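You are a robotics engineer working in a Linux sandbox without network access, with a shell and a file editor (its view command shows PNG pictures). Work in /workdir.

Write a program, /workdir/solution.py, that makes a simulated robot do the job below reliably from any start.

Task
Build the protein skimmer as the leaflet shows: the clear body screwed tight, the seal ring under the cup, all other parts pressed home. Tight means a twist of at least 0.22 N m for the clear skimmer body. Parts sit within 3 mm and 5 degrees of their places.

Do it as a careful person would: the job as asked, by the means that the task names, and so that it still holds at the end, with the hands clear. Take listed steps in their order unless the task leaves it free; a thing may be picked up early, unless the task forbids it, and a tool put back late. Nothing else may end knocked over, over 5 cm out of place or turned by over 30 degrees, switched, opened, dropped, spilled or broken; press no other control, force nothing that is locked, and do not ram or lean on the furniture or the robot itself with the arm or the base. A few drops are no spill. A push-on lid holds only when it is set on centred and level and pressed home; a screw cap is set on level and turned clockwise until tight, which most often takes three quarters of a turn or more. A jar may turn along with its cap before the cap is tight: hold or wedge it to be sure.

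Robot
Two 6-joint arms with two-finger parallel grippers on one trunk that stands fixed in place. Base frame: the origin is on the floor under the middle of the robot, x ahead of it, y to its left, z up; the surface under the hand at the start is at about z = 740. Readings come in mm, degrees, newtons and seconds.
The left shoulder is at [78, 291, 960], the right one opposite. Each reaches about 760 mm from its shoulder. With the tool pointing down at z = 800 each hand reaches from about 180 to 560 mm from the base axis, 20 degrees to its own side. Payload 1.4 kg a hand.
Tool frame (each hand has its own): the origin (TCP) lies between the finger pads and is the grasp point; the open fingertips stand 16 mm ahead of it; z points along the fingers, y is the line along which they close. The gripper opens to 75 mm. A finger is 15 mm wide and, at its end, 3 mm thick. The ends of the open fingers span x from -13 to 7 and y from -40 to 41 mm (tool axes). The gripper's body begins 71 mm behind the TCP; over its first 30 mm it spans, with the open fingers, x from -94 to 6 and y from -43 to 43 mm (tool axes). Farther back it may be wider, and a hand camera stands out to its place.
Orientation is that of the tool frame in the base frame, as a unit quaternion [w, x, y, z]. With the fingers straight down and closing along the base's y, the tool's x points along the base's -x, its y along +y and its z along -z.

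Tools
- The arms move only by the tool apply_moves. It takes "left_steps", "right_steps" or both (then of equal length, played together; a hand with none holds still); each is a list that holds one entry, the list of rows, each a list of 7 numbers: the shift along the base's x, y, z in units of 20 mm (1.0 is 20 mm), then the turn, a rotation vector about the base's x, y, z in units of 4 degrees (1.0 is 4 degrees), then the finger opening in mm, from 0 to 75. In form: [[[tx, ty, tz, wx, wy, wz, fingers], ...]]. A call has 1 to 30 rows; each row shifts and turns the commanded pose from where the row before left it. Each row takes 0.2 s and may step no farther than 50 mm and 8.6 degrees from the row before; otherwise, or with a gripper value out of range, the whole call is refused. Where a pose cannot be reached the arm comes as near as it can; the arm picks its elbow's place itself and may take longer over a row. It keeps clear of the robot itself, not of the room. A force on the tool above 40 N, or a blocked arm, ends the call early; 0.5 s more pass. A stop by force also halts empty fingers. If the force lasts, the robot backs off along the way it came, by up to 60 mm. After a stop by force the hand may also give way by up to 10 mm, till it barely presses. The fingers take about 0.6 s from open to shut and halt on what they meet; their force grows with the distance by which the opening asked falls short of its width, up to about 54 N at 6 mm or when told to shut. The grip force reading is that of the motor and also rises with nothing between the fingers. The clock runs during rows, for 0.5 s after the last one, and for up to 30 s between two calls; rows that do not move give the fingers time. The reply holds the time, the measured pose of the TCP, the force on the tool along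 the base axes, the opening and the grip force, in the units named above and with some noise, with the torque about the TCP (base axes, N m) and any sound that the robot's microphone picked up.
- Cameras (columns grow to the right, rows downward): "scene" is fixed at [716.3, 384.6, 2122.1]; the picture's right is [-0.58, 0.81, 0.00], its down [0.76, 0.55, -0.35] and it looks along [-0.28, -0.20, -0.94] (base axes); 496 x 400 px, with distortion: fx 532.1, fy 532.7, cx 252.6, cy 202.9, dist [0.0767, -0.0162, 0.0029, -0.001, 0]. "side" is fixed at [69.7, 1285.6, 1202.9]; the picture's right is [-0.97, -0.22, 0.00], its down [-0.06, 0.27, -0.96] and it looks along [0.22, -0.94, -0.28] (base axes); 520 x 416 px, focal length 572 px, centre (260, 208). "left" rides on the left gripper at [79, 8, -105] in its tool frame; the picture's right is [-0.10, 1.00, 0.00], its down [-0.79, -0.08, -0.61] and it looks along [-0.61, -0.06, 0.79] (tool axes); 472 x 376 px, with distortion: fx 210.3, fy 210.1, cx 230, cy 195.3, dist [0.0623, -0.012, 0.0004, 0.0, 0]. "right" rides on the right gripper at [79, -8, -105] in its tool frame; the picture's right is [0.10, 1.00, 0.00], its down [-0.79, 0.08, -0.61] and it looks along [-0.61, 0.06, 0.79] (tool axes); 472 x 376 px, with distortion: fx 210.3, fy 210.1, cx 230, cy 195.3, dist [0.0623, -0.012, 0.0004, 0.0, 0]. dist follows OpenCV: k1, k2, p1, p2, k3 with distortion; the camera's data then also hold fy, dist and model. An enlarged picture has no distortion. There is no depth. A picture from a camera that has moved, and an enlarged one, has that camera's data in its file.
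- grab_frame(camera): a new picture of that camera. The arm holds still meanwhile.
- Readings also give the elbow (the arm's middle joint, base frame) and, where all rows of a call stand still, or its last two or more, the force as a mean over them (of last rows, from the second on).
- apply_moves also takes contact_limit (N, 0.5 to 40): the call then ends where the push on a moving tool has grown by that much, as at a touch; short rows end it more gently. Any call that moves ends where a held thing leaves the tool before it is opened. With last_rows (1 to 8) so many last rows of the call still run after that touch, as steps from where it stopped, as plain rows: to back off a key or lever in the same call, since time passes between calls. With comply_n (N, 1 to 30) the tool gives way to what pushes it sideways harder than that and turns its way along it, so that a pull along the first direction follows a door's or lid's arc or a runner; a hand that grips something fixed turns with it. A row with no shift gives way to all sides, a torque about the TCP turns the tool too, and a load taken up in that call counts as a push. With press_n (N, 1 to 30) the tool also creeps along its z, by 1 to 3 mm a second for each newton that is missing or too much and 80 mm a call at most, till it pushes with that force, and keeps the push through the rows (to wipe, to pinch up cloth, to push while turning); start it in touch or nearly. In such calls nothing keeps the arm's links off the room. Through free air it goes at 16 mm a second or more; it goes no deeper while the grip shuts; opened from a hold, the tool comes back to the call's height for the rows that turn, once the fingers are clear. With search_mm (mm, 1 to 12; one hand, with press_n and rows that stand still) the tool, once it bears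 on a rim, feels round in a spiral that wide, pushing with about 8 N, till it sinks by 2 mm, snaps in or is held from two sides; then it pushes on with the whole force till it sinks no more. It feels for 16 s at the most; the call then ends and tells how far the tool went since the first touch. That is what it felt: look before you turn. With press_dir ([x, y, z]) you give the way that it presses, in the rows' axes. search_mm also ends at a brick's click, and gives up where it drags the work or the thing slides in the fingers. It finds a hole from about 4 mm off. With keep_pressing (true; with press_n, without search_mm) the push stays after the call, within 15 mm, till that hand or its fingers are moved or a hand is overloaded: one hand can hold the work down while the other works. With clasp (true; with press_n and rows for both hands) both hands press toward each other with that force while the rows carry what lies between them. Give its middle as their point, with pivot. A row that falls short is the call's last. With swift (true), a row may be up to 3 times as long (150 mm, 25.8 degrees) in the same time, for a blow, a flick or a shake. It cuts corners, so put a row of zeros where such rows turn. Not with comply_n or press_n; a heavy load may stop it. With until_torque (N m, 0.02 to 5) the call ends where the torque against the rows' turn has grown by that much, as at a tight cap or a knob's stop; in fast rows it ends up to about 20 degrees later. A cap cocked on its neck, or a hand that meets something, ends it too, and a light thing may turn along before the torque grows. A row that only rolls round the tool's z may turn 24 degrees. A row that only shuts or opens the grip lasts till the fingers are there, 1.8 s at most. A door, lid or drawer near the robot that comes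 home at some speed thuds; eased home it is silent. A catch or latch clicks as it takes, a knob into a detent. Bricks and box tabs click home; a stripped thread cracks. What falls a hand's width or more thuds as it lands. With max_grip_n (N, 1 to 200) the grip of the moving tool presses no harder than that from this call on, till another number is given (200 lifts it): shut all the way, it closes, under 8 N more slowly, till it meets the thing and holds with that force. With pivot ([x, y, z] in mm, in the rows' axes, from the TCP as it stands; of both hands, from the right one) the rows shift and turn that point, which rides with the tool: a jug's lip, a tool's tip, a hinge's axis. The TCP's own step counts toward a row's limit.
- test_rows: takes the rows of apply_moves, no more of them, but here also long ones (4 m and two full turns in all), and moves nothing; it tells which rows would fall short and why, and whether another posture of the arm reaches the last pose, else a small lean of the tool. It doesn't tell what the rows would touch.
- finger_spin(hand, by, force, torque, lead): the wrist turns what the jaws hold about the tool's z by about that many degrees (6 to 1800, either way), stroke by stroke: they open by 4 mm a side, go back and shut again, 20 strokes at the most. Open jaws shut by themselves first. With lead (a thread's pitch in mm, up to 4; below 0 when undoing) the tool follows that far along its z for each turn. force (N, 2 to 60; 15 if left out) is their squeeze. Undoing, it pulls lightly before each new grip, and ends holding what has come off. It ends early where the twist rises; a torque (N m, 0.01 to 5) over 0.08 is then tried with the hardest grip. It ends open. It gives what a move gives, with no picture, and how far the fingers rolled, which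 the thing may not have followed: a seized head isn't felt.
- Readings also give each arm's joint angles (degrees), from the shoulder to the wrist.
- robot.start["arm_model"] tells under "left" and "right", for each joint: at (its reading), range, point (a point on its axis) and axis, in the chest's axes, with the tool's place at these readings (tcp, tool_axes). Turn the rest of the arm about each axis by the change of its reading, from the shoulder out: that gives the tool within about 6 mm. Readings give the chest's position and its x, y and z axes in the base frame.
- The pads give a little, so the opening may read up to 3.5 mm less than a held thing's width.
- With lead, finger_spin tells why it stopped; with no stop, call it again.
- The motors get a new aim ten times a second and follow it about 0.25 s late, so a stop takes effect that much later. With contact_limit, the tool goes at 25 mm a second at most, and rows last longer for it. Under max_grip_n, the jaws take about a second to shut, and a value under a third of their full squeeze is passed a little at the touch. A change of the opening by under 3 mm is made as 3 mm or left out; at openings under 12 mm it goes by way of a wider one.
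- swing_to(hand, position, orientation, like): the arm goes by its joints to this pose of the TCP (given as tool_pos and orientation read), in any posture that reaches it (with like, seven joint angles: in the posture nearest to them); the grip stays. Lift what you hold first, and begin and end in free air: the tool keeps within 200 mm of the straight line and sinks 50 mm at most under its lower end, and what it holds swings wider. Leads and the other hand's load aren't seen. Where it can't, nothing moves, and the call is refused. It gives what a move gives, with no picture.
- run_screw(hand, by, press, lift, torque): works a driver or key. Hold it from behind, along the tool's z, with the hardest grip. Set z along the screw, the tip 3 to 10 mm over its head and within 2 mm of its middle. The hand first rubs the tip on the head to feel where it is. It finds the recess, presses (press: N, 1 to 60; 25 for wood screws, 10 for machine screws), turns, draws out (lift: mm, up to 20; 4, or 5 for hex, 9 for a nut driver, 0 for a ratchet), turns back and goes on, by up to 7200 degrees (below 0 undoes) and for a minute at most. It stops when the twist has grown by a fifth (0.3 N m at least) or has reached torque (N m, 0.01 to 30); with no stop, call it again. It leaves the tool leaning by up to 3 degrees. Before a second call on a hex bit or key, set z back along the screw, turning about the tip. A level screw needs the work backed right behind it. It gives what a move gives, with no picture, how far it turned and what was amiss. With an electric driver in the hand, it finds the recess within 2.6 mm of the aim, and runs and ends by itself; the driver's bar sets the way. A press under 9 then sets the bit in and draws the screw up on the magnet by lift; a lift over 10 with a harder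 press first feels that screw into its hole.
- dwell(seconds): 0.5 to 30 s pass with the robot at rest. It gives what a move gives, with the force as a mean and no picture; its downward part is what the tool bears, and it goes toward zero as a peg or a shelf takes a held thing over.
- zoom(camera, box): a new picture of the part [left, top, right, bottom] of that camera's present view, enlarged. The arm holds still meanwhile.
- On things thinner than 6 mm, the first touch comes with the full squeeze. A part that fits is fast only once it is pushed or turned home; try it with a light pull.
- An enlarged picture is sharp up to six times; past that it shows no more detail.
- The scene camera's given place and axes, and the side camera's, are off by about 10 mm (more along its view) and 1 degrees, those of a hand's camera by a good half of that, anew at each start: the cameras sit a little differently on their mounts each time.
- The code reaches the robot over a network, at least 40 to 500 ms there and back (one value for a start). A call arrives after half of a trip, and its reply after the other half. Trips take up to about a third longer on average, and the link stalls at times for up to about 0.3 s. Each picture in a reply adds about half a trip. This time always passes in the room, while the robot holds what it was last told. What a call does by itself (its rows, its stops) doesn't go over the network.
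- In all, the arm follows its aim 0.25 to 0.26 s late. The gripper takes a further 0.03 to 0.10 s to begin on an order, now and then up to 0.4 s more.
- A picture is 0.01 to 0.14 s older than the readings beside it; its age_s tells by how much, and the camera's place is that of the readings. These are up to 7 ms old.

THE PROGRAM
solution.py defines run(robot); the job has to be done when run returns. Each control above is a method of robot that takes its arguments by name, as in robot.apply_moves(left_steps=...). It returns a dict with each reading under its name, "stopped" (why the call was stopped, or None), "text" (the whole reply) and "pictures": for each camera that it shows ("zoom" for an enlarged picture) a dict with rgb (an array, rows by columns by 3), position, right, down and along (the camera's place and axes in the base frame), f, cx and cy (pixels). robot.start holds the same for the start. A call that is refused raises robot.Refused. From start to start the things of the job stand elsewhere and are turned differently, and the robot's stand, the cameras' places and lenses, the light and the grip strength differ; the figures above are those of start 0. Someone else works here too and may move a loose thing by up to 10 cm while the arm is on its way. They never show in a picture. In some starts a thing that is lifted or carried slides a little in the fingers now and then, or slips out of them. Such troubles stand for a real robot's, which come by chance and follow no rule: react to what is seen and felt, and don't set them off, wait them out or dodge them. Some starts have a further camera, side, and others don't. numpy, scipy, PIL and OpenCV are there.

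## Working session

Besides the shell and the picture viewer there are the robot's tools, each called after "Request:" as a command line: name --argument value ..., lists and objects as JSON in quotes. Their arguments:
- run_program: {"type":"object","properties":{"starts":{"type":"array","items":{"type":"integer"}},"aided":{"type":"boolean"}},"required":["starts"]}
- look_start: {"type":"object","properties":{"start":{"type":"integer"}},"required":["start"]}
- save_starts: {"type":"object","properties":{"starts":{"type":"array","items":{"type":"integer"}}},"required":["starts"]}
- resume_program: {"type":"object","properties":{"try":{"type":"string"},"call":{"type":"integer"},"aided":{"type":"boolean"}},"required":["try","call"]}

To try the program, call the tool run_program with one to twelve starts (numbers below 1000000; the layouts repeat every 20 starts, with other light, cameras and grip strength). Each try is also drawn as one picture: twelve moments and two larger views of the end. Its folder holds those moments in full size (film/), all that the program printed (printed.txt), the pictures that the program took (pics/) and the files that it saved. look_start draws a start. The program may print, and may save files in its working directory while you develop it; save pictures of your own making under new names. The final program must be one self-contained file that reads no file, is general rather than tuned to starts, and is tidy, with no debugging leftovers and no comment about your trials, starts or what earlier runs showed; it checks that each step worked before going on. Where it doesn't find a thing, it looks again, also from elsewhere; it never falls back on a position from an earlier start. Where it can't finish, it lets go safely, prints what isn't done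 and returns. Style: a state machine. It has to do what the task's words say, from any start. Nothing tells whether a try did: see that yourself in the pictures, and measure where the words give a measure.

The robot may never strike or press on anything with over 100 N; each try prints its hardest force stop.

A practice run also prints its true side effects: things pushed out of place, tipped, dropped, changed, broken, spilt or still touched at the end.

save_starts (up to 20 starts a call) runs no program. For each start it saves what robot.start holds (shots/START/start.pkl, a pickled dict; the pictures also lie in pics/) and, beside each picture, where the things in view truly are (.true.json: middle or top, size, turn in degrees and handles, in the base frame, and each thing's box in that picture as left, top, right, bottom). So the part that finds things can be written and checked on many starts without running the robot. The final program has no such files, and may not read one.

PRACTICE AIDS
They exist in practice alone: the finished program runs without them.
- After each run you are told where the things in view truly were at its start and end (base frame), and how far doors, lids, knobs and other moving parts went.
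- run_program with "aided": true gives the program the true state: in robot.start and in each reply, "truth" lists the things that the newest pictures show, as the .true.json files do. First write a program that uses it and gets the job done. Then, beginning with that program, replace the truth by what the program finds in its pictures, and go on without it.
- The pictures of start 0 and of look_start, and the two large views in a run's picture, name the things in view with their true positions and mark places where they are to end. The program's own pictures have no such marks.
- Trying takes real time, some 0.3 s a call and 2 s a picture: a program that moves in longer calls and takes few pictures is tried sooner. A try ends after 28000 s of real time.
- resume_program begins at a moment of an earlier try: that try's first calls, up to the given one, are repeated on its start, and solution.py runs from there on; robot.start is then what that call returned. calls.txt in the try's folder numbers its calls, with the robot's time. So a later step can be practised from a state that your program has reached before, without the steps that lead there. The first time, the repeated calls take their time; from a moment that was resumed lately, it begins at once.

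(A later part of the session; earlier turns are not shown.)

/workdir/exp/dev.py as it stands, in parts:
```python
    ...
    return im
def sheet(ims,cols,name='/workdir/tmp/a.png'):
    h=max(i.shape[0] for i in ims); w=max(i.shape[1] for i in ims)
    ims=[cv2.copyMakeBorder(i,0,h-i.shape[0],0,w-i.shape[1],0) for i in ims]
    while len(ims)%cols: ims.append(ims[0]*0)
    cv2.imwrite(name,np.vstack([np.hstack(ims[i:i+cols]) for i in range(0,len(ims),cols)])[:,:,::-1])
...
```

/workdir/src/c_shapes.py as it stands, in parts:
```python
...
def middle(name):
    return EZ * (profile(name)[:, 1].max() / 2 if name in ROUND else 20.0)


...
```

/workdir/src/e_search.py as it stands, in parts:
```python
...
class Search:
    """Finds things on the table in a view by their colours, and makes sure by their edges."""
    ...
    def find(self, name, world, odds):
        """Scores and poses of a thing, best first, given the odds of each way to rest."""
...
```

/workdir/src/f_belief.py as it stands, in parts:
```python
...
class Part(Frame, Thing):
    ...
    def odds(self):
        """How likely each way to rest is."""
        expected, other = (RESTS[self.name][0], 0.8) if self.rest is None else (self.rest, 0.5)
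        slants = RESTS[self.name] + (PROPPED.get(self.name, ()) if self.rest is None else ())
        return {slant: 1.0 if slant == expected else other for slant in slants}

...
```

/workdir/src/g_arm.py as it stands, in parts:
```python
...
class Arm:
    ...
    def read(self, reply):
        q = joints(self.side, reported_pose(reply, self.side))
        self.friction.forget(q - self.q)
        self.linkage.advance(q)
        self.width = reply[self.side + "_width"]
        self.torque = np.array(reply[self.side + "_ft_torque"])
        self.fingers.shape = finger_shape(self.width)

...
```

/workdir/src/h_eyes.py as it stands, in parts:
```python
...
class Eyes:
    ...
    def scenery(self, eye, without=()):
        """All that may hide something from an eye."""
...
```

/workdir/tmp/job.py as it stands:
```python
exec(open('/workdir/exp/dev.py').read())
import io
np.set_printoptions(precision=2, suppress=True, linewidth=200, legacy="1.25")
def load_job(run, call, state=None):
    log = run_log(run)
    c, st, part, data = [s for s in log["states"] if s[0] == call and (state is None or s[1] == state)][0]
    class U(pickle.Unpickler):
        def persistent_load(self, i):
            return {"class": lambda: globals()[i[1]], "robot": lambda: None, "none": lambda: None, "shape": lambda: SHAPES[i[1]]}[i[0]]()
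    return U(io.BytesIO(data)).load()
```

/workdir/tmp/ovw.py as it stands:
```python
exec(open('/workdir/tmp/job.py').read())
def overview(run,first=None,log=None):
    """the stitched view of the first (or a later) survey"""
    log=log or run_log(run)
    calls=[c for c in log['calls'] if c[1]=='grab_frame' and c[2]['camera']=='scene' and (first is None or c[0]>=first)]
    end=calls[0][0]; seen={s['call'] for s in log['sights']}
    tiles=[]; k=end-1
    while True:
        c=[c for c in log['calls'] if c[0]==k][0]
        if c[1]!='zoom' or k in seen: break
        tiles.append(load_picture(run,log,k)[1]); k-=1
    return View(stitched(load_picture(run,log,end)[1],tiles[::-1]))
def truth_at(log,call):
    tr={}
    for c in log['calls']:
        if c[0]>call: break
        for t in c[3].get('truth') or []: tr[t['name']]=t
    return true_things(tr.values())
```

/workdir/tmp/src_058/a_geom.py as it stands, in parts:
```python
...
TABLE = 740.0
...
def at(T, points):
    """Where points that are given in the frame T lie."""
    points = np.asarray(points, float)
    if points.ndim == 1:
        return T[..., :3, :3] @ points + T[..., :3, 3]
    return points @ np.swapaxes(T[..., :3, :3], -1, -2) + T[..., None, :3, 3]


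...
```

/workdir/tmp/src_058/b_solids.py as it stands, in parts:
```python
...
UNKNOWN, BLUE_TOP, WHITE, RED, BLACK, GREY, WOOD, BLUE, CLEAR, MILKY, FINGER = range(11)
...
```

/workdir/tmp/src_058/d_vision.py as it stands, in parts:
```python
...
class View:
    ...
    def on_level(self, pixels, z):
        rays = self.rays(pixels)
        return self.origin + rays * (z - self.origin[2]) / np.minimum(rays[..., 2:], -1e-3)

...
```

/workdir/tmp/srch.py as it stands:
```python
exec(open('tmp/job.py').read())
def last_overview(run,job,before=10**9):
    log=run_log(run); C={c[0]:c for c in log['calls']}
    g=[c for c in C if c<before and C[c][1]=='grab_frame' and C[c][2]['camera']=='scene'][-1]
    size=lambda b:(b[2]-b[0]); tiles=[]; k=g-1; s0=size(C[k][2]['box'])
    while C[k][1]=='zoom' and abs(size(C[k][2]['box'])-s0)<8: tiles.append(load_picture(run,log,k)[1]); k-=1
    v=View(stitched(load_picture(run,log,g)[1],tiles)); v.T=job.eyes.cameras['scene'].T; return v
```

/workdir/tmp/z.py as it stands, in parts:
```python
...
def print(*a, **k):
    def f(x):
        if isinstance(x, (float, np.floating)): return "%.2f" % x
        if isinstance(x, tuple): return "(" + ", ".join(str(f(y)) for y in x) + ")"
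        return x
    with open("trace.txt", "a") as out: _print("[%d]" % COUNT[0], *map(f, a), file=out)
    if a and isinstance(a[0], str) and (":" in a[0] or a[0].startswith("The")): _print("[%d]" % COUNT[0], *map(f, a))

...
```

```bash
cd /workdir && sed -n 1,330p src/j_job.py
```

```text
# ------------------------------------------------------------------ the job

SEARCH_ORDER = ("leaflet", "base", "holder", "ring", "tube", "body", "muffler", "plate", "lid", "knob", "cup", "pipe")
LOOKOUTS = ((290, 250, -15, 0), (350, 130, -85, 10), (340, 330, 35, 5), (330, 200, -20, 25))  # x, y, facing, lean
FAR_LOOKOUTS = ((420, 440, 15, 10), (440, 200, -15, 15), (280, 480, 60, 5), (250, 60, -70, 0))
PUSHES = (5, 11, 17, 24, 30, 34)  # N
SCREW_STEP, PITCH = 3 * DEG, 3.0
SCREW_PUSH, HOLD_DOWN = 10.0, 28.0  # N at first and at most; the push keeps the base from turning along
SNUG, FIRM, TIGHT = 0.17, 0.33, 0.42  # N m as read, which includes up to 0.08 of friction in the wrist
JAMMED = 19  # degrees of slant from which a ring that hangs on the neck can't be pushed over the rim
MOST_TRIES, MOST_STROKES = 20, 20  # for one step of the leaflet


class Assembly:
    """The state machine. Each state is a method that returns the next one; Trouble leads to `recover`.

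    survey > calibrate > explore > choose > reach > close_in > grasp
    grasp > set_down > choose                              to shift or turn a part, or to pass it to the other arm
    grasp > line_up > press <> feel > release > inspect    most parts
    grasp > line_up > set_on > screw <> regrip > release   the body
    grasp > line_up > release > find_ring > inspect        the ring, which needs no pressing
    choose > free_ring > reach > close_in > tamp | unhook  if the ring hangs on the neck's rim
    inspect > choose > finish
    recover > get_clear > survey                           and after too many tries: give_up > finish
    """

    def __init__(self, robot):
        self.robot = robot
        belief = Belief()
        self.parts = {name: Part(belief, name) for name in SHAPES}
        self.arms = {side: Arm(robot, belief, side) for side in SHOULDER}
        self.eyes = Eyes(robot, belief, self.parts, self.arms)
        self.planner = Planner(self.parts, self.arms)
        self.todo = list(SEATS)
        self.tally = collections.Counter()  # of tries, troubles, pushes and strokes in the present step
        self.calibrated = self.sited = False
        self.part, self.arm, self.helper, self.move = self.parts["base"], self.arms["left"], None, None

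    def run(self):
        state = self.survey
        while state != self.finish:
            try:
                state = state()
            except Exception as trouble:  # whatever it is, the hands must end up safe
                print(f"{state.__name__}: {trouble}")
                self.tally.update(("tries", "troubles"))
                if isinstance(trouble, Letdown):
                    self.eyes.letdowns[trouble.part.name].append(trouble.part.T)
                state = self.recover
            if self.tally["tries"] > MOST_TRIES:
                state = self.give_up()
        self.finish()

    def begin(self, move):
        """Takes up a move, and gives its first state."""
        self.move, self.part, self.arm, self.helper = move, self.parts[move.name], self.arms[move.side], None
        return self.reach

    # ---- moving

    def go(self, arm, T):
        arm.travel(self.planner.route(arm, arm.linkage.solve(T)))

    def park(self, arm):
        x, lean = (340, 0) if arm.held else (150, 22)  # a load stays over the table
        goal = joints(arm.side, tool_pose((x, 520 * arm.sign, 1020), -15 * DEG * arm.sign, lean * DEG))
        if np.abs(arm.q - goal).max() > 5 * DEG:
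            arm.travel(self.planner.route(arm, goal))

    def go_to_lookout(self, arm, x, y, facing, lean):
        self.go(arm, tool_pose((x, y * arm.sign, 1000), facing * DEG * arm.sign, lean * DEG))

    def post_helper(self, tool, rise):
        """The other hand takes up a place from which it sees the joint from the side."""
        helper, seat = self.planner.other(self.arm), SEATS[self.part.name]
        mouth = self.seat(seat.mouth)
        marks = at(mouth, heading(np.arange(8) * 45 * DEG) * (seat.radius + 6) + 2 * EZ)
        postures = self.arm.linkage.solve(np.array([tool, shifted(tool, rise * EZ), backed(tool, BACK_OFF)]))
        helper.opening, self.helper = 75.0, None
        for q in self.planner.lookout(helper, mouth[:3, 3], marks, postures):
            with contextlib.suppress(Trouble):
                helper.travel(self.planner.route(helper, q))
                self.eyes.glance(helper.side)
                self.helper = helper
                return
        self.park(helper)

    def draw_back(self):
        """Draws the hand back along its fingers, as far as the joints allow."""
        tools = np.array([backed(self.arm.T, far) for far in np.linspace(BACK_OFF, LEAST_BACK_OFF, 4)])
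        fine = joint_room(self.arm.linkage.solve(tools[:-1])) > 2 * DEG
        self.arm.glide(tools[np.r_[fine, True].argmax()], step=6.0)

    def bear(self, start, end):
        """Changes the push on the part, along the axis of its seat, from one force to another."""
        goal = self.on_axis()
        forces = np.linspace(start, end, 2 + int(abs(end - start) / 3))[1:]
        self.arm.trace([self.tool_for(goal)] * len(forces), -forces[:, None] * goal[:3, 2], goal[:3, 3])

    # ---- the part and its seat

    def seat(self, height=None):
        """The pose of the part on the axis of its seat: at home, or at a height."""
        seat = SEATS[self.part.name]
        return self.parts[seat.onto].T @ pose((seat.x, 0, seat.home if height is None else height))

    def misfit(self):
        """How far the part is beside the axis of its seat, how far above home, and how far tilted in degrees."""
        local = inv(self.seat()) @ self.part.T
        return vec(norm(local[:2, 3]), local[2, 3], angle_between(local[:3, 2], EZ) / DEG)

    def past_mouth(self):
        seat = SEATS[self.part.name]
        return self.misfit()[1] < seat.mouth - seat.home - 2.5

    def entered(self):
        """Whether a part that is to be pressed or screwed has gone in at the mouth of its seat."""
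        fast = self.part.name not in ("base", "ring")
        return fast and self.past_mouth() and (np.abs(self.misfit()) < (5, 16, 10)).all()

    def aligned(self, goal):
        """The part's pose at a goal; a round part keeps its spin."""
        part = self.part
        return pose(goal[:3, 3], turn_onto(part.axis, goal[:3, 2]) @ part.T[:3, :3]) if part.name in ROUND else goal

    def tool_for(self, goal):
        return self.aligned(goal) @ inv(self.part.local)

    def on_axis(self):
        """The pose on the axis of the seat that is nearest to the part."""
        return self.aligned(self.seat(SEATS[self.part.name].home + self.misfit()[1]))

    # ---- looking

    def watch(self, camera, part):
        """Makes sure that a thing is where it is thought to be, or has only been nudged."""
        if part.slant > 45:
            part.jostle(0.7, DEG)
        if self.eyes.look(camera, [part])[part.name] == MISSING:
            if self.loose(part):
                part.jostle(5, 4 * DEG)
            if self.eyes.look(camera, [part])[part.name] == MISSING:
                raise Letdown(part, f"the {part.name} is not where it was")

    def watch_closely(self):
        """From close by, glare and shadow can hide a part. If it has been found here anew, the fingers decide."""
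        if self.eyes.times_missed(self.part):
            self.eyes.look(self.arm.side, [self.part])
        else:
            self.watch(self.arm.side, self.part)

    def look_about(self):
        """The working hand takes its bearings, and the scene camera checks on loose things that it misses."""
        for name, result in self.eyes.glance(self.arm.side).items():
            if result == MISSING and not self.parts[name].parent and not self.tally["troubles"]:
                self.watch("scene", self.parts[name])

    def loose(self, part):
        return part is not self.arm.held and (part.name in self.todo or part.name not in SEATS)

    def missing(self):
        return [self.parts[name] for name in SEARCH_ORDER if not self.parts[name].known]

    def seek(self, camera, view):
        """Looks for the missing things: in the holder, on a seat over which one was lost, and on the table."""
        search = Search(view)
        for part in self.missing():
            places = [("holder", IN_HOLDER[part.name])] if part.name in IN_HOLDER else []
            if self.tally["over its seat", part.name]:
                seat = SEATS[part.name]
                places.append((seat.onto, (seat.x, 0, seat.home + 2)))
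            if part.known or any(self.eyes.finds_on(camera, part, self.parts[on], place) for on, place in places):
                continue
            if self.loose(part):
                self.eyes.finds_on_table(camera, part, search)
        return search

    def allow_slide(self, shift, turn):
        """The held part may have slid between the pads."""
        T = self.arm.T
        droop, roll = (turn if free else 0.2 * DEG for free in (self.move.grasp.out, self.part.name not in ROUND))
        self.part.loosen((shift, 0.1, shift), (droop, turn, roll), T[:3, :3], at(T, PINCH))

    def check_load(self):
        """Finds out how the part lies in the fingers."""
        for shift, turn in ((1, 2 * DEG), (3, 9 * DEG)):
            self.allow_slide(shift, turn)
            if self.eyes.look(self.arm.side, [self.arm.fingers, self.part])[self.part.name] != MISSING:
                return

    def measure(self, closely):
        """Looks at the part and its seat with both hands' cameras, and tells whether any sees the part."""
        seat = SEATS[self.part.name]
        onto = self.parts[seat.onto]
        rim = heading(np.arange(8) * 45 * DEG) * seat.radius
        points = np.vstack([at(self.seat(seat.mouth - 8), rim), at(self.part.T, rim + 8 * EZ), at(self.part.T, rim)])
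        if not closely:
            points = np.vstack([at(thing.T, thing.corners()) for thing in (onto, self.part)])
        things = [self.parts["base"]] * (seat.onto != "base") + [onto, self.part]
        seen = [self.eyes.look(arm.side, things, points, 8.0) for arm in (self.arm, self.helper) if arm]
        results = {view[onto.name] for view in seen}
        if MISSING in results and SEEN not in results and not any(view["base"] == SEEN for view in seen):
            raise Trouble(f"the {onto.name} is not where it was")
        return any(view[self.part.name] == SEEN for view in seen)

    # ---- gripping

    def take_hold(self):
        """Shuts the fingers on the part, which centres it between them."""
        arm, part, grasp = self.arm, self.part, self.move.grasp
        arm.grip(0)
        if not 0.8 * grasp.width - 1.5 < arm.width < grasp.width + 2.5:
            raise Letdown(part, f"the fingers have missed the {part.name}")
        arm.held, arm.held_width = part, arm.width
        part.hand_over(arm.linkage)
        part.loosen((1, 3, 0.5), 2 * DEG, arm.T[:3, :3], at(arm.T, PINCH))
        jaws = arm.T[:3, 1]
        across = unit(jaws - part.axis * (jaws @ part.axis))
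        pinched = at(part.T, EX * grasp.x + EZ * at(inv(part.local), PINCH + EZ * grasp.shallow)[2])
        pinched += across * math.copysign(grasp.out, jaws @ (arm.T[:3, 3] - pinched))
        centred = part.T if part.name == "ring" else turned(part.T, turn_onto(across, jaws), pinched)
        part.pin(shifted(centred, jaws * (jaws @ (arm.T[:3, 3] - pinched))), pinched, (50, 0.4, 50),
                 (0.7 * DEG, 1, 0.7 * DEG), arm.T[:3, :3], arm.linkage)

    def let_go(self, parent):
        """Opens the fingers. A body that is left on its thread is known to be in line with the base."""
        arm, part = self.arm, self.part
        arm.held = None
        part.hand_over(parent)
        arm.grip(self.move.grasp.opening)
        if parent and part.name == "body":
            part.loosen(3, 2 * DEG)
            part.pin(self.on_axis(), part.origin, (0.2, 0.2, 9), (0.2 * DEG, 0.2 * DEG, 9), other=parent)

    # ---- states: finding things

    def survey(self):
        """With the arms out of the way: makes sure of the known things, and searches for the others."""
        for arm in self.arms.values():
            self.park(arm)
        for name in SEARCH_ORDER:
            part = self.parts[name]
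            if part.known and self.loose(part):
                part.jostle(3, 3 * DEG)
                covered = self.part.rest is None and part is not self.part  # what has fallen may lie on it
                if self.eyes.examine("scene", part, 0.25 * covered) == MISSING:
                    part.forget()
        if self.missing():
            self.planner.near_edge = self.seek("scene", self.eyes.overview("scene")).near_edge()
        return self.explore if self.calibrated else self.calibrate

    def calibrate(self):
        """Each hand looks at its fingers, and at the table from a few postures."""
        for arm in self.arms.values():
            tips = at(arm.T, [(x, y, z) for x, z in ((7, 16), (-40, -25)) for y in (-45, 45)])
            for _ in range(2):
                self.eyes.look(arm.side, [arm.fingers], tips)
            lost = True
            for lookout in LOOKOUTS:
                self.go_to_lookout(arm, *lookout)
                lost = not self.eyes.glance(arm.side, lost) and lost
            if lost:
                raise Trouble(f"the {arm.side} hand's camera finds nothing")
            self.park(arm)
        self.calibrated = True
        return self.explore

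    def explore(self):
        """Searches from elsewhere for what the scene camera has not found: from the side, and by the hands."""
        def complete():
            return all(self.parts[name].known for name in ["base", *self.todo])

        if not complete() and "side" in self.eyes.cameras and self.eyes.glance("side", lost=True):
            self.seek("side", self.eyes.overview("side"))
        for arm in self.arms.values():
            for lookout in LOOKOUTS + FAR_LOOKOUTS:
                if not complete():
                    self.go_to_lookout(arm, *lookout)
                    self.eyes.glance(arm.side)
                    self.seek(arm.side, self.eyes.cameras[arm.side].view())
            self.park(arm)
        return self.choose

    # ---- states: taking a part

    def choose(self):
        """Decides what to move next, with which arm, and where to."""
        if not self.todo:
            return self.finish
        self.tally["tries"] += 1
        for name in ("base", self.todo[0]):
            if not self.parts[name].known:
                self.eyes.demand -= 0.1
                self.eyes.letdowns.clear()
                raise Trouble(f"the {name} is nowhere to be seen")
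        movable = "body" in self.todo and self.parts[self.todo[0]].parent is not self.parts["base"]
        stays = not movable or self.sited and self.planner.workable(self.todo)
        move = None if stays else self.planner.siting_move(self.todo)
        self.sited = move is None
        if self.arm.held:
            return self.line_up if self.sited and self.move.goal is None else self.put_by
        if self.todo[0] == "ring" and self.parts["ring"].parent is self.parts["body"]:
            return self.free_ring
        return self.begin(move or self.planner.next_move(self.todo[0]))

    def free_ring(self):
        """A ring that hangs on the neck's rim is pushed down; if it is too steep for that, it is set on anew."""
        ring = self.parts["ring"]
        limit = (JAMMED, JAMMED, 10, 90)[self.tally["hangs"] % 4]  # if one way fails, the other gets its turn
        self.tally["hangs"] += 1
        if ring.slant > limit:
            return self.begin(self.planner.by_crest())
        return self.begin(self.planner.astride(heading(azimuth(ring.axis))))

    def reach(self):
        """Brings the open fingers around the part, looking at it on the way."""
        arm, part, hold = self.arm, self.part, self.move.hold
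        self.park(self.planner.other(arm))
        arm.opening = self.move.grasp.opening
        high = shifted(backed(part.T @ hold, BACK_OFF), LIFT * EZ)
        if joint_room(arm.linkage.solve(high)) > 3 * DEG:
            self.go(arm, high)
            self.look_about()
            self.watch(arm.side, part)
        self.go(arm, backed(part.T @ hold, BACK_OFF))
        self.watch(arm.side, part)
        goal = backed(part.T @ hold, 26)
        arm.settle(goal, at(goal, PINCH), goal[:3, 2], (2, 3), tries=2)
        self.watch_closely()
        arm.glide(backed(part.T @ hold, 4), step=3.0)
```

```bash
cd /workdir && sed -n 330,621p src/j_job.py
```

```text
        arm.glide(backed(part.T @ hold, 4), step=3.0)
        return self.close_in

    def close_in(self):
        """Puts the pads right where they are to pinch."""
        arm, part = self.arm, self.part
        for _ in range(3):
            goal = part.T @ self.move.hold
            arm.settle(goal, at(goal, PINCH), goal[:3, 2], (1.3, 1.2))
            self.watch_closely()
            if (arm.miss(part.T @ self.move.hold, at(goal, PINCH), goal[:3, 2]) < (2.0, 1.8)).all():
                break
        if self.move.grasp.dip:
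            arm.glide(shifted(part.T @ self.move.hold, -self.move.grasp.dip * EZ), step=1.0)
        return {COLLAR: self.tamp, CREST: self.unhook}.get(self.move.grasp, self.grasp)

    def grasp(self):
        """Takes the part and lifts it, unless it is in its seat already."""
        entered = self.entered()
        self.take_hold()
        self.arm.heard = ""
        if entered:
            return self.screw if self.part.name == "body" else self.press
        self.arm.glide(shifted(self.arm.T, LIFT * EZ), step=5.0)
        self.check_load()
        return self.line_up if self.move.goal is None else self.set_down

    def put_by(self):
        """Finds a place for a part that can't go where it was meant to."""
        self.move = self.planner.lay_by(self.arm, self.move)
        return self.set_down

    def set_down(self):
        """Stands or lays the part on the table."""
        arm, part, goal = self.arm, self.part, self.move.goal
        cost, tool = self.planner.placing(arm, self.move.grasp, goal)
        if cost == np.inf:
            return self.put_by
        self.go(arm, shifted(tool, (LIFT - 5) * EZ))
        self.check_load()
        self.look_about()
        tool = shifted(self.tool_for(goal), arm.overhang * EZ)
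        arm.settle(shifted(tool, 10 * EZ), at(goal, middle(part.name)), -EZ, (2, 2))
        arm.glide(shifted(tool, -2 * EZ), step=2.0)
        if arm.weight:
            arm.trace([arm.T] * 2, -arm.weight * EZ, part.middle)
        self.let_go(None)
        self.draw_back()
        if part.name == "base":
            self.sited = not self.move.stopgap
        part.rest = part.nearest_rest()
        part.loosen(2, 3 * DEG, pivot=part.middle)
        part.pin(part.rest_pose(), part.middle, (50, 50, 0.2), (0.2 * DEG, 0.2 * DEG, 1))
        if part.slant > 45:
            part.jostle(8, 6 * DEG)
            self.eyes.look("scene", [part])
        self.watch(arm.side, part)
        return self.choose

    # ---- states: fitting it

    def line_up(self):
        """Brings the part just over its seat, guided by both hands' cameras."""
        arm, part, seat = self.arm, self.part, SEATS[self.part.name]
        rise = seat.clear - seat.home + HOVER
        cost, tool = self.planner.placing(arm, self.move.grasp, self.seat(seat.home + seat.drop), rise, fitting=True)
        if cost == np.inf:
            return self.put_by
        self.go(arm, shifted(tool, rise * EZ))
        self.check_load()
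        self.watch(arm.side, self.parts["base"])
        self.post_helper(tool, rise)
        self.allow_slide(1, 2 * DEG)
        self.measure(False)
        if seat.clear > seat.mouth:
            self.hover(seat.clear + 4, 2.0)
        if part.name == "ring":  # it falls down the neck by itself
            self.hover(seat.mouth + arm.overhang + 2.5, 0.4)
            return self.release
        self.hover(seat.mouth + 4, 0.8)
        return self.set_on if part.name == "body" else self.press

    def hover(self, height, tolerance):
        """Holds the part on the axis of its seat at a height. Each round is content with a little less."""
        arm = self.arm
        for slack in np.linspace(1, 1.6, 8):
            goal = self.seat(height)
            arm.settle(self.tool_for(goal), goal[:3, 3], -goal[:3, 2], (slack * tolerance, 2.5))
            self.allow_slide(0.3, 0.5 * DEG)
            if not self.measure(True):
                self.check_load()
            goal = self.seat(height)
            if arm.miss(self.tool_for(goal), goal[:3, 3], goal[:3, 2])[0] < 1.25 * slack * tolerance:
                return

    def press(self):
        """Pushes the part home, harder and harder till it snaps in."""
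        arm, force = self.arm, 0
        arm.glide(self.tool_for(self.seat()), step=1.5)
        for more in PUSHES:
            if "snap" in arm.heard:
                break
            if force == PUSHES[0] and not self.past_mouth():
                return self.feel
            self.bear(force, more)
            force = more
        self.bear(force, 0)
        self.tally["pushes"] += 1
        if "snap" not in arm.heard and self.tally["pushes"] < 2:
            raise Trouble(f"the {self.part.name} has not snapped in")
        return self.release

    def feel(self):
        """The part bears on the rim of its seat, so it feels round for the way in."""
        arm = self.arm
        self.tally["tries"] += 1
        self.bear(0, 0)
        arm.send([joints(arm.side, arm.command)] * 3, press_n=8, search_mm=5, press_dir=[0.0, 0.0, -1.0])
        sunk = self.past_mouth()
        arm.pin_command()
        if not sunk:
            raise Trouble(f"the {self.part.name} does not go in")
        self.allow_slide(2, 3 * DEG)
        self.part.pin(self.on_axis(), self.part.origin, (0.3, 0.3, 9), 1, other=self.parts["base"])
        return self.release if "snap" in arm.heard else self.press

    def tamp(self):
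        """The fingers centre the ring by closing on the collar below it, and then push it down from the rim."""
        arm, tool = self.arm, self.part.T @ self.move.hold
        self.part = self.parts["ring"]
        arm.grip(COLLAR.width - 2)
        arm.grip(60)
        over = shifted(tool, 36 * EZ)
        arm.glide(over, step=4.0)
        arm.settle(over, at(over, PINCH), -EZ, (1, 2))
        for opening in (41, 44):
            arm.grip(opening)
            arm.glide(shifted(tool, 17 * EZ), step=1.5)
            arm.glide(over, step=4.0)
        return self.release

    def unhook(self):
        """Feels for the height at which the fingertips pinch the ring, but not the neck's wall below it."""
        arm, rise = self.arm, 0.0
        for _ in range(5):
            goal = shifted(self.part.T @ self.move.hold, rise * EZ)
            arm.settle(goal, at(goal, PINCH), -EZ, (1.5, 0.5), tries=6)
            arm.grip(0)
            excess = arm.width - CREST.width
            if abs(excess) < 1.3:
                return self.grasp
            arm.grip(CREST.opening)
            rise = max(rise + math.copysign(0.6, excess), -0.4)
        raise Trouble("the fingers get no hold on the ring")

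    def set_on(self):
        """Lowers the body on to its thread."""
        self.arm.glide(self.tool_for(self.seat(SEATS["body"].home + 4)), step=1.5)
        self.measure(True)
        if not self.entered():
            raise Trouble("the body does not go on to its thread")
        self.park(self.planner.other(self.arm))
        self.helper = None
        return self.screw

    def screw(self):
        """One clockwise stroke. Toward the end of the thread it goes step by step, reading the twist after each."""
        arm, seat, push = self.arm, self.on_axis(), SCREW_PUSH
        self.tally["strokes"] += 1
        if self.tally["strokes"] % MOST_STROKES == 0:
            raise Trouble("the body does not get tight")
        tools = self.planner.sweep(arm, self.tool_for(seat), seat, -SCREW_STEP)[1:]
        free = (min(self.misfit()[1], 4.5) - 1.8) / PITCH * 2 * math.pi / SCREW_STEP
        self.bear(0, push)
        while len(tools):
            count = int(np.clip(free, 1, 15))
            arm.trace(tools[:count], -push * seat[:3, 2], seat[:3, 3])
            tools, free, twist = tools[count:], free - count, arm.torque @ seat[:3, 2]
            self.tally["firm"] += twist > FIRM
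            if twist > TIGHT or self.tally["firm"] > 3:
                self.bear(push, 0)
                return self.release
            if twist > SNUG:
                free, push = 0, min(push + 5, HOLD_DOWN)
        self.bear(push, 0)
        return self.regrip

    def regrip(self):
        """The open fingers go back round the body for the next stroke."""
        arm, part, base = self.arm, self.part, self.parts["base"]

        def straight_over():
            spun = azimuth((inv(part.T) @ arm.T)[:3, 0]) + math.pi
            return part.T @ GRASPS["body"][0].hold(spun)

        self.let_go(base)
        base.jostle(1.5, 3 * DEG)
        arm.trace(self.planner.sweep(arm, shifted(straight_over(), 3 * EZ), part.T, 7 * DEG))
        self.measure(False)
        goal = straight_over()
        arm.settle(goal, at(goal, PINCH), goal[:3, 2], (1.2, 1.5))
        self.take_hold()
        return self.screw

    def release(self):
        """Lets go of the part in its seat."""
        name = self.part.name
        self.let_go(self.parts[SEATS[name].onto])
        self.draw_back()
        self.parts["base"].jostle(*((2, 6 * DEG) if name == "body" else (1, 0.7 * DEG)))
        return self.find_ring if name == "ring" else self.inspect

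    def find_ring(self):
        """Both hands look whether the ring has dropped to its collar or hangs on the neck's rim."""
        ring, body = self.part, self.parts["body"]
        self.watch(self.arm.side, body)
        if not self.helper:
            self.post_helper(self.arm.T, 0.0)
        cameras = [arm.side for arm in (self.arm, self.helper) if arm]
        radius = GRASPS["ring"][0].out
        hanging = [self.seat(SEATS["ring"].mouth - radius * math.sin(slant)) @ spin(2, turn * DEG) @ spin(1, slant)
                   for turn in range(0, 360, 30) for slant in (14 * DEG, 25 * DEG)]
        ring.put(self.eyes.likeliest(cameras, ring, [self.seat(), *hanging]), body)
        ring.loosen(1.5, 4 * DEG)
        if SEEN not in [self.eyes.examine(camera, ring) for camera in cameras]:
            raise Trouble("the ring is not on the neck")
        return self.inspect

    def inspect(self):
        """Checks that the part sits at home; only then its step is done."""
        part, onto = self.part, self.parts[SEATS[self.part.name].onto]
        part.loosen((1, 1, 3), 2 * DEG)
        seen = [self.measure(closely) for closely in (False, True)]
        if not any(seen) or (np.abs(self.misfit()) > ((4, 4, 6) if "snap" in self.arm.heard else (3, 2.5, 5))).any():
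            if part.name == "ring" and any(seen):
                return self.choose
            raise Trouble(f"the {part.name} does not sit as it should")
        part.pin(self.aligned(self.seat()), part.origin, 0.3, (0.3 * DEG, 0.3 * DEG, 9), other=onto)
        self.todo.remove(part.name)
        self.tally.clear()
        self.planner.mishaps.clear()
        self.eyes.letdowns.clear()
        self.eyes.demand = CONVINCING
        return self.choose

    # ---- states: trouble and the end

    def recover(self):
        """After any trouble. A part that has snapped in all the same only has to be let go."""
        self.helper = None
        self.planner.mishaps.append(self.arm.T)
        if self.part.name in self.todo and self.misfit()[0] < 30:
            self.tally["over its seat", self.part.name] += 1
        for arm in self.arms.values():
            arm.pin_command()
        if self.arm.held and self.entered() and "snap" in self.arm.heard:
            return self.release
        return self.get_clear

    def get_clear(self):
        """Takes the working hand away. It leaves a part that is in its seat, and keeps one that is not."""
        arm = self.arm
        if arm.held and self.entered():
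            self.let_go(self.parts[SEATS[self.part.name].onto])
            self.part.loosen(1, 2 * DEG)
        elif self.move and not arm.held:
            arm.grip(max(arm.opening, self.move.grasp.opening))
        way_out = self.planner.way_out(arm)
        if way_out is not None:
            arm.glide(way_out, step=6.0)
        return self.survey

    def give_up(self):
        """Gets the working hand clear, and sets down what it holds."""
        for state in (self.recover, self.get_clear):
                state()
        for _ in range(3):
                if self.arm.held:
                    self.put_by()()
        return self.finish

    def finish(self):
        for arm in self.arms.values():
                self.park(arm)
        print("Not fitted: " + ", ".join(self.todo) if self.todo else "The skimmer is built.")


def run(robot):
    Assembly(robot).run()
```

```bash
cd /workdir && export OMP_NUM_THREADS=1 && cp -r src tmp/src_064 && cat exp/dev.py | head -60 && cat > tmp/lp.py <<'P'
exec(open('tmp/srch.py').read())
run='063_start156'
job=load_job(run,479,'choose')
v=last_overview(run,job,479)
s=Search(v)
print(v.rgb.shape, s.top.tolist())
print([ (v.on_level(p.astype(float),TABLE)[:2]).round().tolist() for p in s.top])
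world=job.eyes.scenery(v.origin)
for n,p in job.parts.items(): print(n,p.known,p.middle if p.known else None)
part=job.parts['pipe']
print(part.odds())
for sc,T in s.find('pipe',world,part.odds()): print(round(sc,2),at(T,middle('pipe')),T[:3,2])
im=v.rgb.copy()
g=(s.maps[GREY]*255).astype(np.uint8)
cv2.polylines(im,[s.top],True,(255,0,0),2)
out=np.hstack([im,np.dstack([g]*3)])
cv2.imwrite('tmp/a.png',cv2.resize(out,None,fx=0.55,fy=0.55,interpolation=cv2.INTER_AREA)[...,::-1])
P
python3 tmp/lp.py
```

```text
# offline helpers
import glob, os, json, pickle, time, sys
def tool_axes(f,l): return tool_pose((0,0,0),f,l)[:3,:3]
for _f in sorted(glob.glob('/workdir/src/[a-y]_*.py')): exec(compile(open(_f).read(),_f,'exec'))
exec(open('/workdir/exp/common.py').read())
def draw(view,things,world=None,scale=2,crop=None):
    world=things if world is None else world
    im=cv2.resize(np.clip(view.rgb*(150/view.table.max()),0,255).astype(np.uint8),None,fx=scale,fy=scale,interpolation=cv2.INTER_CUBIC)
    for t in things:
        o=Outline(view,t,world,spacing=4)
        for p,tr in zip(o.pixels(),o.trust):
            cv2.circle(im,(int(((p[0]+.5)*scale-.5)*16),int(((p[1]+.5)*scale-.5)*16)),14,(0,255,0) if tr==1 else (255,255,0),-1,cv2.LINE_AA,4)
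    return im
def sheet(ims,cols,name='/workdir/tmp/a.png'):
    h=max(i.shape[0] for i in ims); w=max(i.shape[1] for i in ims)
    ims=[cv2.copyMakeBorder(i,0,h-i.shape[0],0,w-i.shape[1],0) for i in ims]
    while len(ims)%cols: ims.append(ims[0]*0)
    cv2.imwrite(name,np.vstack([np.hstack(ims[i:i+cols]) for i in range(0,len(ims),cols)])[:,:,::-1])
def aim_view(view,things,world,reach):
    sh,sc=best_shifts(view,things,world,reach)[0],0
    u=view.project(things[0].origin)
    view.T=turned(view.T,turn_onto(view.rays(u+sh),view.rays(u)),view.origin)
    return sh,sc
def calibrate(make,params,items,iters=3,reaches=(4,3),fixed=(),prior=1.5,verbose=True):
    """items: (view, thing, extra world, freedom factory); thing.shape is set from make(params)"""
    names=[n for n in params if n not in fixed]; p0=dict(params)
    for it in range(iters):
        shape=make(params); H=np.eye(len(names))/prior**2; g=np.array([(p0[n]-params[n])/prior**2 for n in names]); sup=[]
        alts=[make({**params,n:params[n]+0.02}) for n in names]
        for view,thing,extra,mk in items:
            if hasattr(thing,'w'): shape=make(params,thing.w); alts=[make({**params,n:params[n]+0.02},thing.w) for n in names]
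            thing.shape=shape; world=[thing]+extra
            fr=mk(view,thing); sup+=fit([(view,thing)],world,[fr],reaches)
            o=Outline(view,thing,world,spacing=3)
            if len(o)<10: continue
            o.search(reaches[-1]); m,w=o.misfit(1.5); sl=o.slopes(); pts=o.points()
            Jp=np.c_[sl,cross(pts-fr.pivot,sl)]@fr.basis*(1 if thing in fr.members else -1)
            sp=3*norm(thing.origin-view.origin)/view.f
            def allpts(sh):
                return [ (at(T,p),t@T[:3,:3].T) for s in sh if s.fitted for T in [thing.T@s.place] for p,t in s.edges(at(inv(T),view.origin),sp)]
            A=allpts(shape); P=np.vstack([a[0] for a in A])
            from scipy.spatial import cKDTree
            idx=cKDTree(P).query(pts)[1]; J=[]
            for alt in alts:
                B=allpts(alt)
                if len(B)==len(A) and all(len(a[0])==len(b[0]) for a,b in zip(A,B)): D=np.vstack([b[0] for b in B])[idx]-pts
                else:
                    Q=np.vstack([b[0] for b in B]); D=Q[cKDTree(Q).query(pts)[1]]-pts
                j=(D*sl).sum(1)/0.02
                j[np.abs(j)>3*np.linalg.norm(sl,axis=1)]=0
                J.append(j)
            J=np.array(J).T; w=w/2
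            Hpp=Jp.T@(Jp*w[:,None])+np.eye(6); Hps=Jp.T@(J*w[:,None])
            H+=J.T@(J*w[:,None])-Hps.T@np.linalg.solve(Hpp,Hps)
            g+=J.T@(m*w)-Hps.T@np.linalg.solve(Hpp,Jp.T@(m*w)-fr.used)
        d=np.linalg.solve(H,g); sd=np.sqrt(np.diag(np.linalg.inv(H)))
        for n,x in zip(names,d): params[n]=params[n]+float(x)
        if verbose: print('support',np.mean(sup).round(3),np.min(sup).round(3),'step',np.abs(d).max().round(2))
    print({n:round(params[n],2) for n in params}); print('weak',[(n,round(float(s),2)) for n,s in zip(names,sd) if s>0.15])
    for view,thing,*_ in items: thing.shape=make(params,thing.w) if hasattr(thing,'w') else make(params)
(1126, 1396, 3) [[231, 433], [1347, 444], [1348, 445], [1349, 447], [1395, 765], [1395, 1125], [0, 1125], [0, 1070], [170, 434], [180, 433]]
[[137.0, -684.0], [152.0, 530.0], [153.0, 531.0], [155.0, 532.0], [503.0, 532.0], [844.0, 483.0], [846.0, -829.0], [797.0, -836.0], [138.0, -750.0], [137.0, -739.0]]
base True [317.88  78.76 760.11]
holder True [ 292.1  -342.65  760.  ]
leaflet True [ 689.67 -202.    760.  ]
plate True [317.95  78.71 798.13]
body True [318.28  78.6  842.02]
ring True [318.77  78.39 893.39]
cup True [318.74  78.47 926.38]
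lid True [318.89  78.42 963.99]
pipe True [ 152.25 -160.08  750.  ]
knob True [475.9  327.08 753.39]
tube True [ 315.85 -389.19  799.47]
muffler True [252.52 -69.42 753.  ]
{0: 1.0, 90: 0.5}
0.31 [ 153.03 -118.35  750.01] [-0.01 -1.    0.  ]
0.31 [ 153.03 -118.35  750.01] [ 0.01  1.   -0.  ]
0.16 [156.92  -0.17 749.97] [-0.06  1.    0.  ]
```

View /workdir/tmp/a.png

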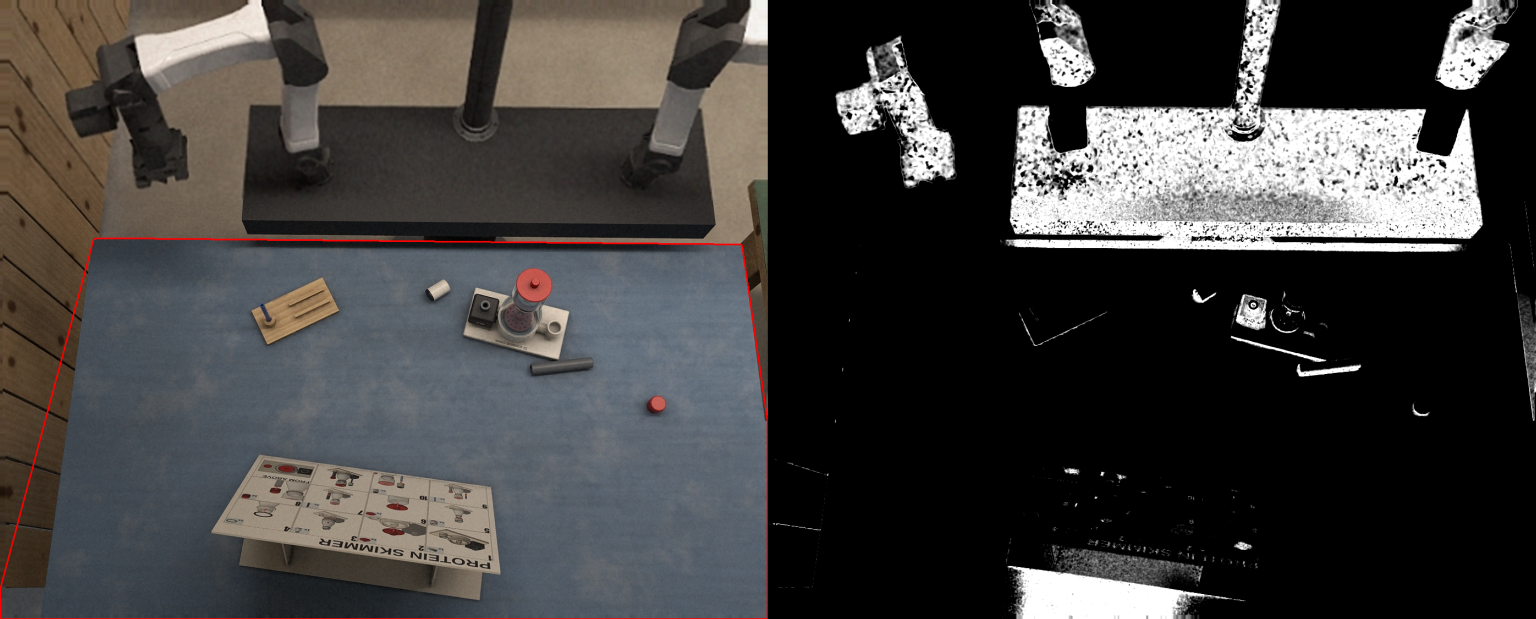

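```bash
cd /workdir && ls exp tmp | head -150 && grep -l "Search(" exp/*.py tmp/*.py; ls runs | wc -l; ls -d runs/06[1-4]*
```

```text
exp:
common.py
dev.py
e1.py
e2.py
e3.py
e4.py
e5.py
e6.py
e7.py
e8.py

tmp:
a.png
b.png
ba.py
bar.py
base1.py
base2.py
base3.py
c0.txt
c1.txt
cal.py
carry.py
chk1.py
chk2.py
chk3.py
chk4.py
chk5.py
col.py
cupc.py
d4.py
d5.py
d_old.py
e.py
e1.py
e2.py
e3.py
e4.py
e5.py
e6.py
e7.py
e8.py
e9.py
ed.py
errs.pkl
errs.py
ev.py
f1.py
f2.py
find.py
find2.py
fing.py
fing2.py
fk.py
fr.py
fr2.py
hand.py
job.py
k.py
kin.py
kin2.py
kin3.py
kin4.pkl
kin4.py
kin5.pkl
lay.py
lay0.pkl
lay1.pkl
lay10.pkl
lay11.pkl
lay12.pkl
lay13.pkl
lay14.pkl
lay15.pkl
lay16.pkl
lay17.pkl
lay18.pkl
lay19.pkl
lay2.pkl
lay3.pkl
lay4.pkl
lay5.pkl
lay6.pkl
lay7.pkl
lay8.pkl
lay9.pkl
leaf.png
leaf.py
leaf2.py
leans.pkl
leans.py
lp.py
map.py
marg.py
mos.py
mos0.pkl
mos1.pkl
mos10.pkl
mos11.pkl
mos12.pkl
mos13.pkl
mos14.pkl
mos15.pkl
mos16.pkl
mos17.pkl
mos18.pkl
mos19.pkl
mos2.pkl
mos3.pkl
mos4.pkl
mos5.pkl
mos6.pkl
mos7.pkl
mos8.pkl
mos9.pkl
o1
o2
ov.py
ov_038_start36.pkl
ov_038_start40.pkl
ov_038_start41.pkl
ov_038_start42.pkl
ov_038_start43.pkl
ov_038_start44.pkl
ov_038_start45.pkl
ov_038_start46.pkl
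ov_038_start47.pkl
ov_038_start48.pkl
ov_038_start49.pkl
ov_038_start50.pkl
ovw.py
p0.txt
p1.txt
pa.txt
parts.py
pb.txt
pics.py
plan.py
plan2.py
r1.py
rh.py
rows.pkl
rs.py
rs2.py
s0.txt
s0_old.txt
s1.txt
sheet.py
sheet0.png
tmp/chk1.py
tmp/chk3.py
tmp/chk4.py
tmp/chk5.py
tmp/cupc.py
tmp/find.py
tmp/find2.py
tmp/k.py
tmp/lp.py
tmp/marg.py
tmp/plan.py
215
runs/061_start156
runs/061_start157
runs/061_start158
runs/061_start159
runs/061_start160
runs/061_start161
runs/061_start162
runs/061_start168
runs/061_start169
runs/061_start172
runs/061_start173
runs/061_start174
runs/062_start161
runs/063_start156
runs/064_start174
```

```bash
cd /workdir && cat tmp/marg.py; echo ------; cat tmp/chk5.py; echo -----; cat exp/common.py; ls tmp | tail -40
```

```text
# margins of the first search under camera errors: worst true score / best false score
exec(open('/workdir/tmp/ovw.py').read())
rng=np.random.default_rng(1); ONLY=os.environ.get('ONLY','').split(); N=int(os.environ.get('N',3))
for run in sys.argv[1:]:
    f=f'tmp/ov_{run}.pkl'
    if run.isdigit():
        v=View(pickle.load(open(f'tmp/mos{run}.pkl','rb'))); tr={n:t.T for n,t in true_things(survey_truth(int(run)).values()).items()}; W0=[TRUNK]
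    else:
        log=run_log(run); tr={n:t.T for n,t in truth_at(log,20).items()}
        if not os.path.exists(f):
            v=overview(run,None,log); pickle.dump(dict(rgb=v.rgb,f=v.f,cx=v.centre[0],cy=v.centre[1],position=v.origin,right=v.T[:3,0],down=v.T[:3,1],along=v.T[:3,2]),open(f,'wb'))
        v=View(pickle.load(open(f,'rb')))
        job=load_job(run,[s[0] for s in log['states'] if s[1]=='calibrate'][0],'calibrate')
        for p in job.parts.values(): p.found=False
        W0=job.eyes.scenery(v.origin)
    res=collections.defaultdict(list); rgb,centre=v.rgb,v.centre; t0=time.time()
    for k in range(N):
      dx,dy=(0,0) if k==0 else rng.integers(0,90,2)
      v=View(dict(rgb=cv2.copyMakeBorder(rgb,int(dy),0,int(dx),0,cv2.BORDER_CONSTANT),f=v.f,cx=centre[0]+dx,cy=centre[1]+dy,position=v.origin+rng.normal(0,3,3),right=v.T[:3,0],down=v.T[:3,1],along=v.T[:3,2])); S=Search(v)
      W=list(W0); off=None
      for n in SEARCH_ORDER:
        if n in IN_HOLDER: W.append(Thing(SHAPES[n],H@pose(IN_HOLDER[n]))); continue
        r=S.find(n,W,Part(Belief(),n).odds())
        if n in tr:
            t=tr[n]; tm=at(t,middle(n))
            ok=[norm(at(T,middle(n))-tm-(0 if off is None else off))<(70 if off is None else 30) and angle_between(T[:3,2],t[:3,2])<40*DEG for s,T in r]
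        else: ok=[k==0 for k in range(len(r))]
        good=[x for x,o in zip(r,ok) if o]; bad=[x for x,o in zip(r,ok) if not o]
        T=good[0][1] if good else tr[n] if n in tr else None
        if n=='base': off=at(T,middle(n))-tm
        if n=='holder': H=T
        if T is not None: W.append(Thing(SHAPES[n],shifted(T,rng.normal(0,.7,3)*LEVEL)))
        if n in tr and n!='leaflet': res[n].append((good[0][0] if good else 0,bad[0][0] if bad else 0))
    out=[(n,)+min(x,key=lambda g:g[0]-g[1]) for n,x in res.items()]
    print(run[-7:],'%.0fs'%((time.time()-t0)/N),*['%s %.2f/%.2f'%o for o in out if o[1]<0.45 or o[1]<1.5*o[2]],flush=True)
------
exec(open('/workdir/tmp/ovw.py').read())
run='038_start45'; log=run_log(run); v=overview(run,None,log); S=Search(v); tr=truth_at(log,20)
job=load_job(run,27,'calibrate'); v.T=job.eyes.cameras['scene'].T; print(v.origin)
W=job.eyes.scenery(v.origin); ims=[]
for n in ('cup','pipe'):
  print(n,tr[n].T[:3,3]); g=S.seeds(n,W); print([(len(x),v.on_level(x.mean(0),760)[:2].round()) for x in g][:8])
  for T in S.guesses(n,0,g,6): r=S.rate(n,T,W); print('  guess',T[:3,3],'%.2f'%r[0],r[1][:3,3])
  for s,T in S.find(n,W,job.parts[n].odds())[:4]: print('  %.2f'%s,at(T,middle(n)),'%.2f'%(T[2,2]))
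  u=v.project(at(tr[n].T,middle(n))).astype(int); sl=np.s_[u[1]-60:u[1]+60,u[0]-60:u[0]+60]
  ims+=[cv2.resize(np.clip(v.rgb*(150/v.table.max()),0,255).astype(np.uint8)[sl],None,fx=3,fy=3,interpolation=cv2.INTER_CUBIC),cv2.resize((S.maps[[KEY_COLOUR[n],BLACK,BLUE_TOP]].transpose(1,2,0)*255).astype(np.uint8)[sl],None,fx=3,fy=3)]
sheet(ims,4,'tmp/b.png')
-----
import pickle, time
np.set_printoptions(precision=2,suppress=True,linewidth=170)
def read_pose(r,side):
    w,x,y,z=r[side+'_orientation']
    return pose(r[side+'_tool_pos'],Rotation.from_quat([x,y,z,w]).as_matrix())
class Sim:
    def __init__(s,robot):
        s.robot=robot; s.r=robot.start; s.log=[]
        s.cmd={h:read_pose(s.r,h) for h in ('left','right')}
        s.w={h:75 for h in s.cmd}
        s.truth={t['name']:t for t in robot.start.get('truth',[])}
    def T(s,h): return read_pose(s.r,h)
    def rows(s,h,poses,w=None,**k):
        if w is not None: s.w[h]=w
        rows=[]; c=s.cmd[h]
        for P in poses:
            rows.append([*((P[:3,3]-c[:3,3])/20),*(rotvec(P[:3,:3]@c[:3,:3].T)/DEG/4),s.w[h]]); c=P
        rows=[[float(x) for x in r] for r in rows]
        for i in range(0,len(rows),30):
            s.r=s.robot.apply_moves(**{h+'_steps':[rows[i:i+30]]},**k)
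            if s.r['stopped']: print('STOP',s.r['stopped']); break
        s.cmd[h]=c
        return s.r
    def line(s,h,T,step=25,w=None,**k):
        d,a=gap(s.cmd[h],T); n=max(1,int(math.ceil(max(d/step,a/DEG/7))))
        return s.rows(h,[blend(s.cmd[h],T,(i+1)/n) for i in range(n)],w,**k)
    def jmove(s,h,T,w=None,**k):
        q0=joints(h,s.cmd[h]); q1=joints(h,T)
        n=1
        while True:
            ps=[forward(h,q0+(q1-q0)*i/n) for i in range(n+1)]
            if all(gap(a,b)[0]<40 and gap(a,b)[1]<8*DEG for a,b in zip(ps,ps[1:])): break
            n+=1
        return s.rows(h,ps[1:],w,**k)
    def shot(s,cam,box=None,tag=''):
        r=s.robot.grab_frame(camera=cam) if box is None else s.robot.zoom(camera=cam,box=[int(round(b)) for b in box])
        p=dict(r['pictures'][cam if box is None else 'zoom'])
        p.update(cam=cam,tag=tag,reading={k:v for k,v in s.r.items() if k not in('pictures','text')},cmd={h:c.copy() for h,c in s.cmd.items()},truth=r.get('truth'))
        s.log.append(p); return p
    def save(s): pickle.dump(s.log,open('log.pkl','wb'))
plan.py
plan2.py
r1.py
rh.py
rows.pkl
rs.py
rs2.py
s0.txt
s0_old.txt
s1.txt
sheet.py
sheet0.png
sheet1.png
snaps.py
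src_029
src_036
src_037
src_038
src_039
src_040
src_052
src_054
src_058
src_064
srch.py
stiff.py
stiff2.py
sub.py
sum.py
synth.py
t1.py
t2.py
t3.py
tru.py
unseen.py
x.py
x1.py
x2.py
x3.py
z.py
```

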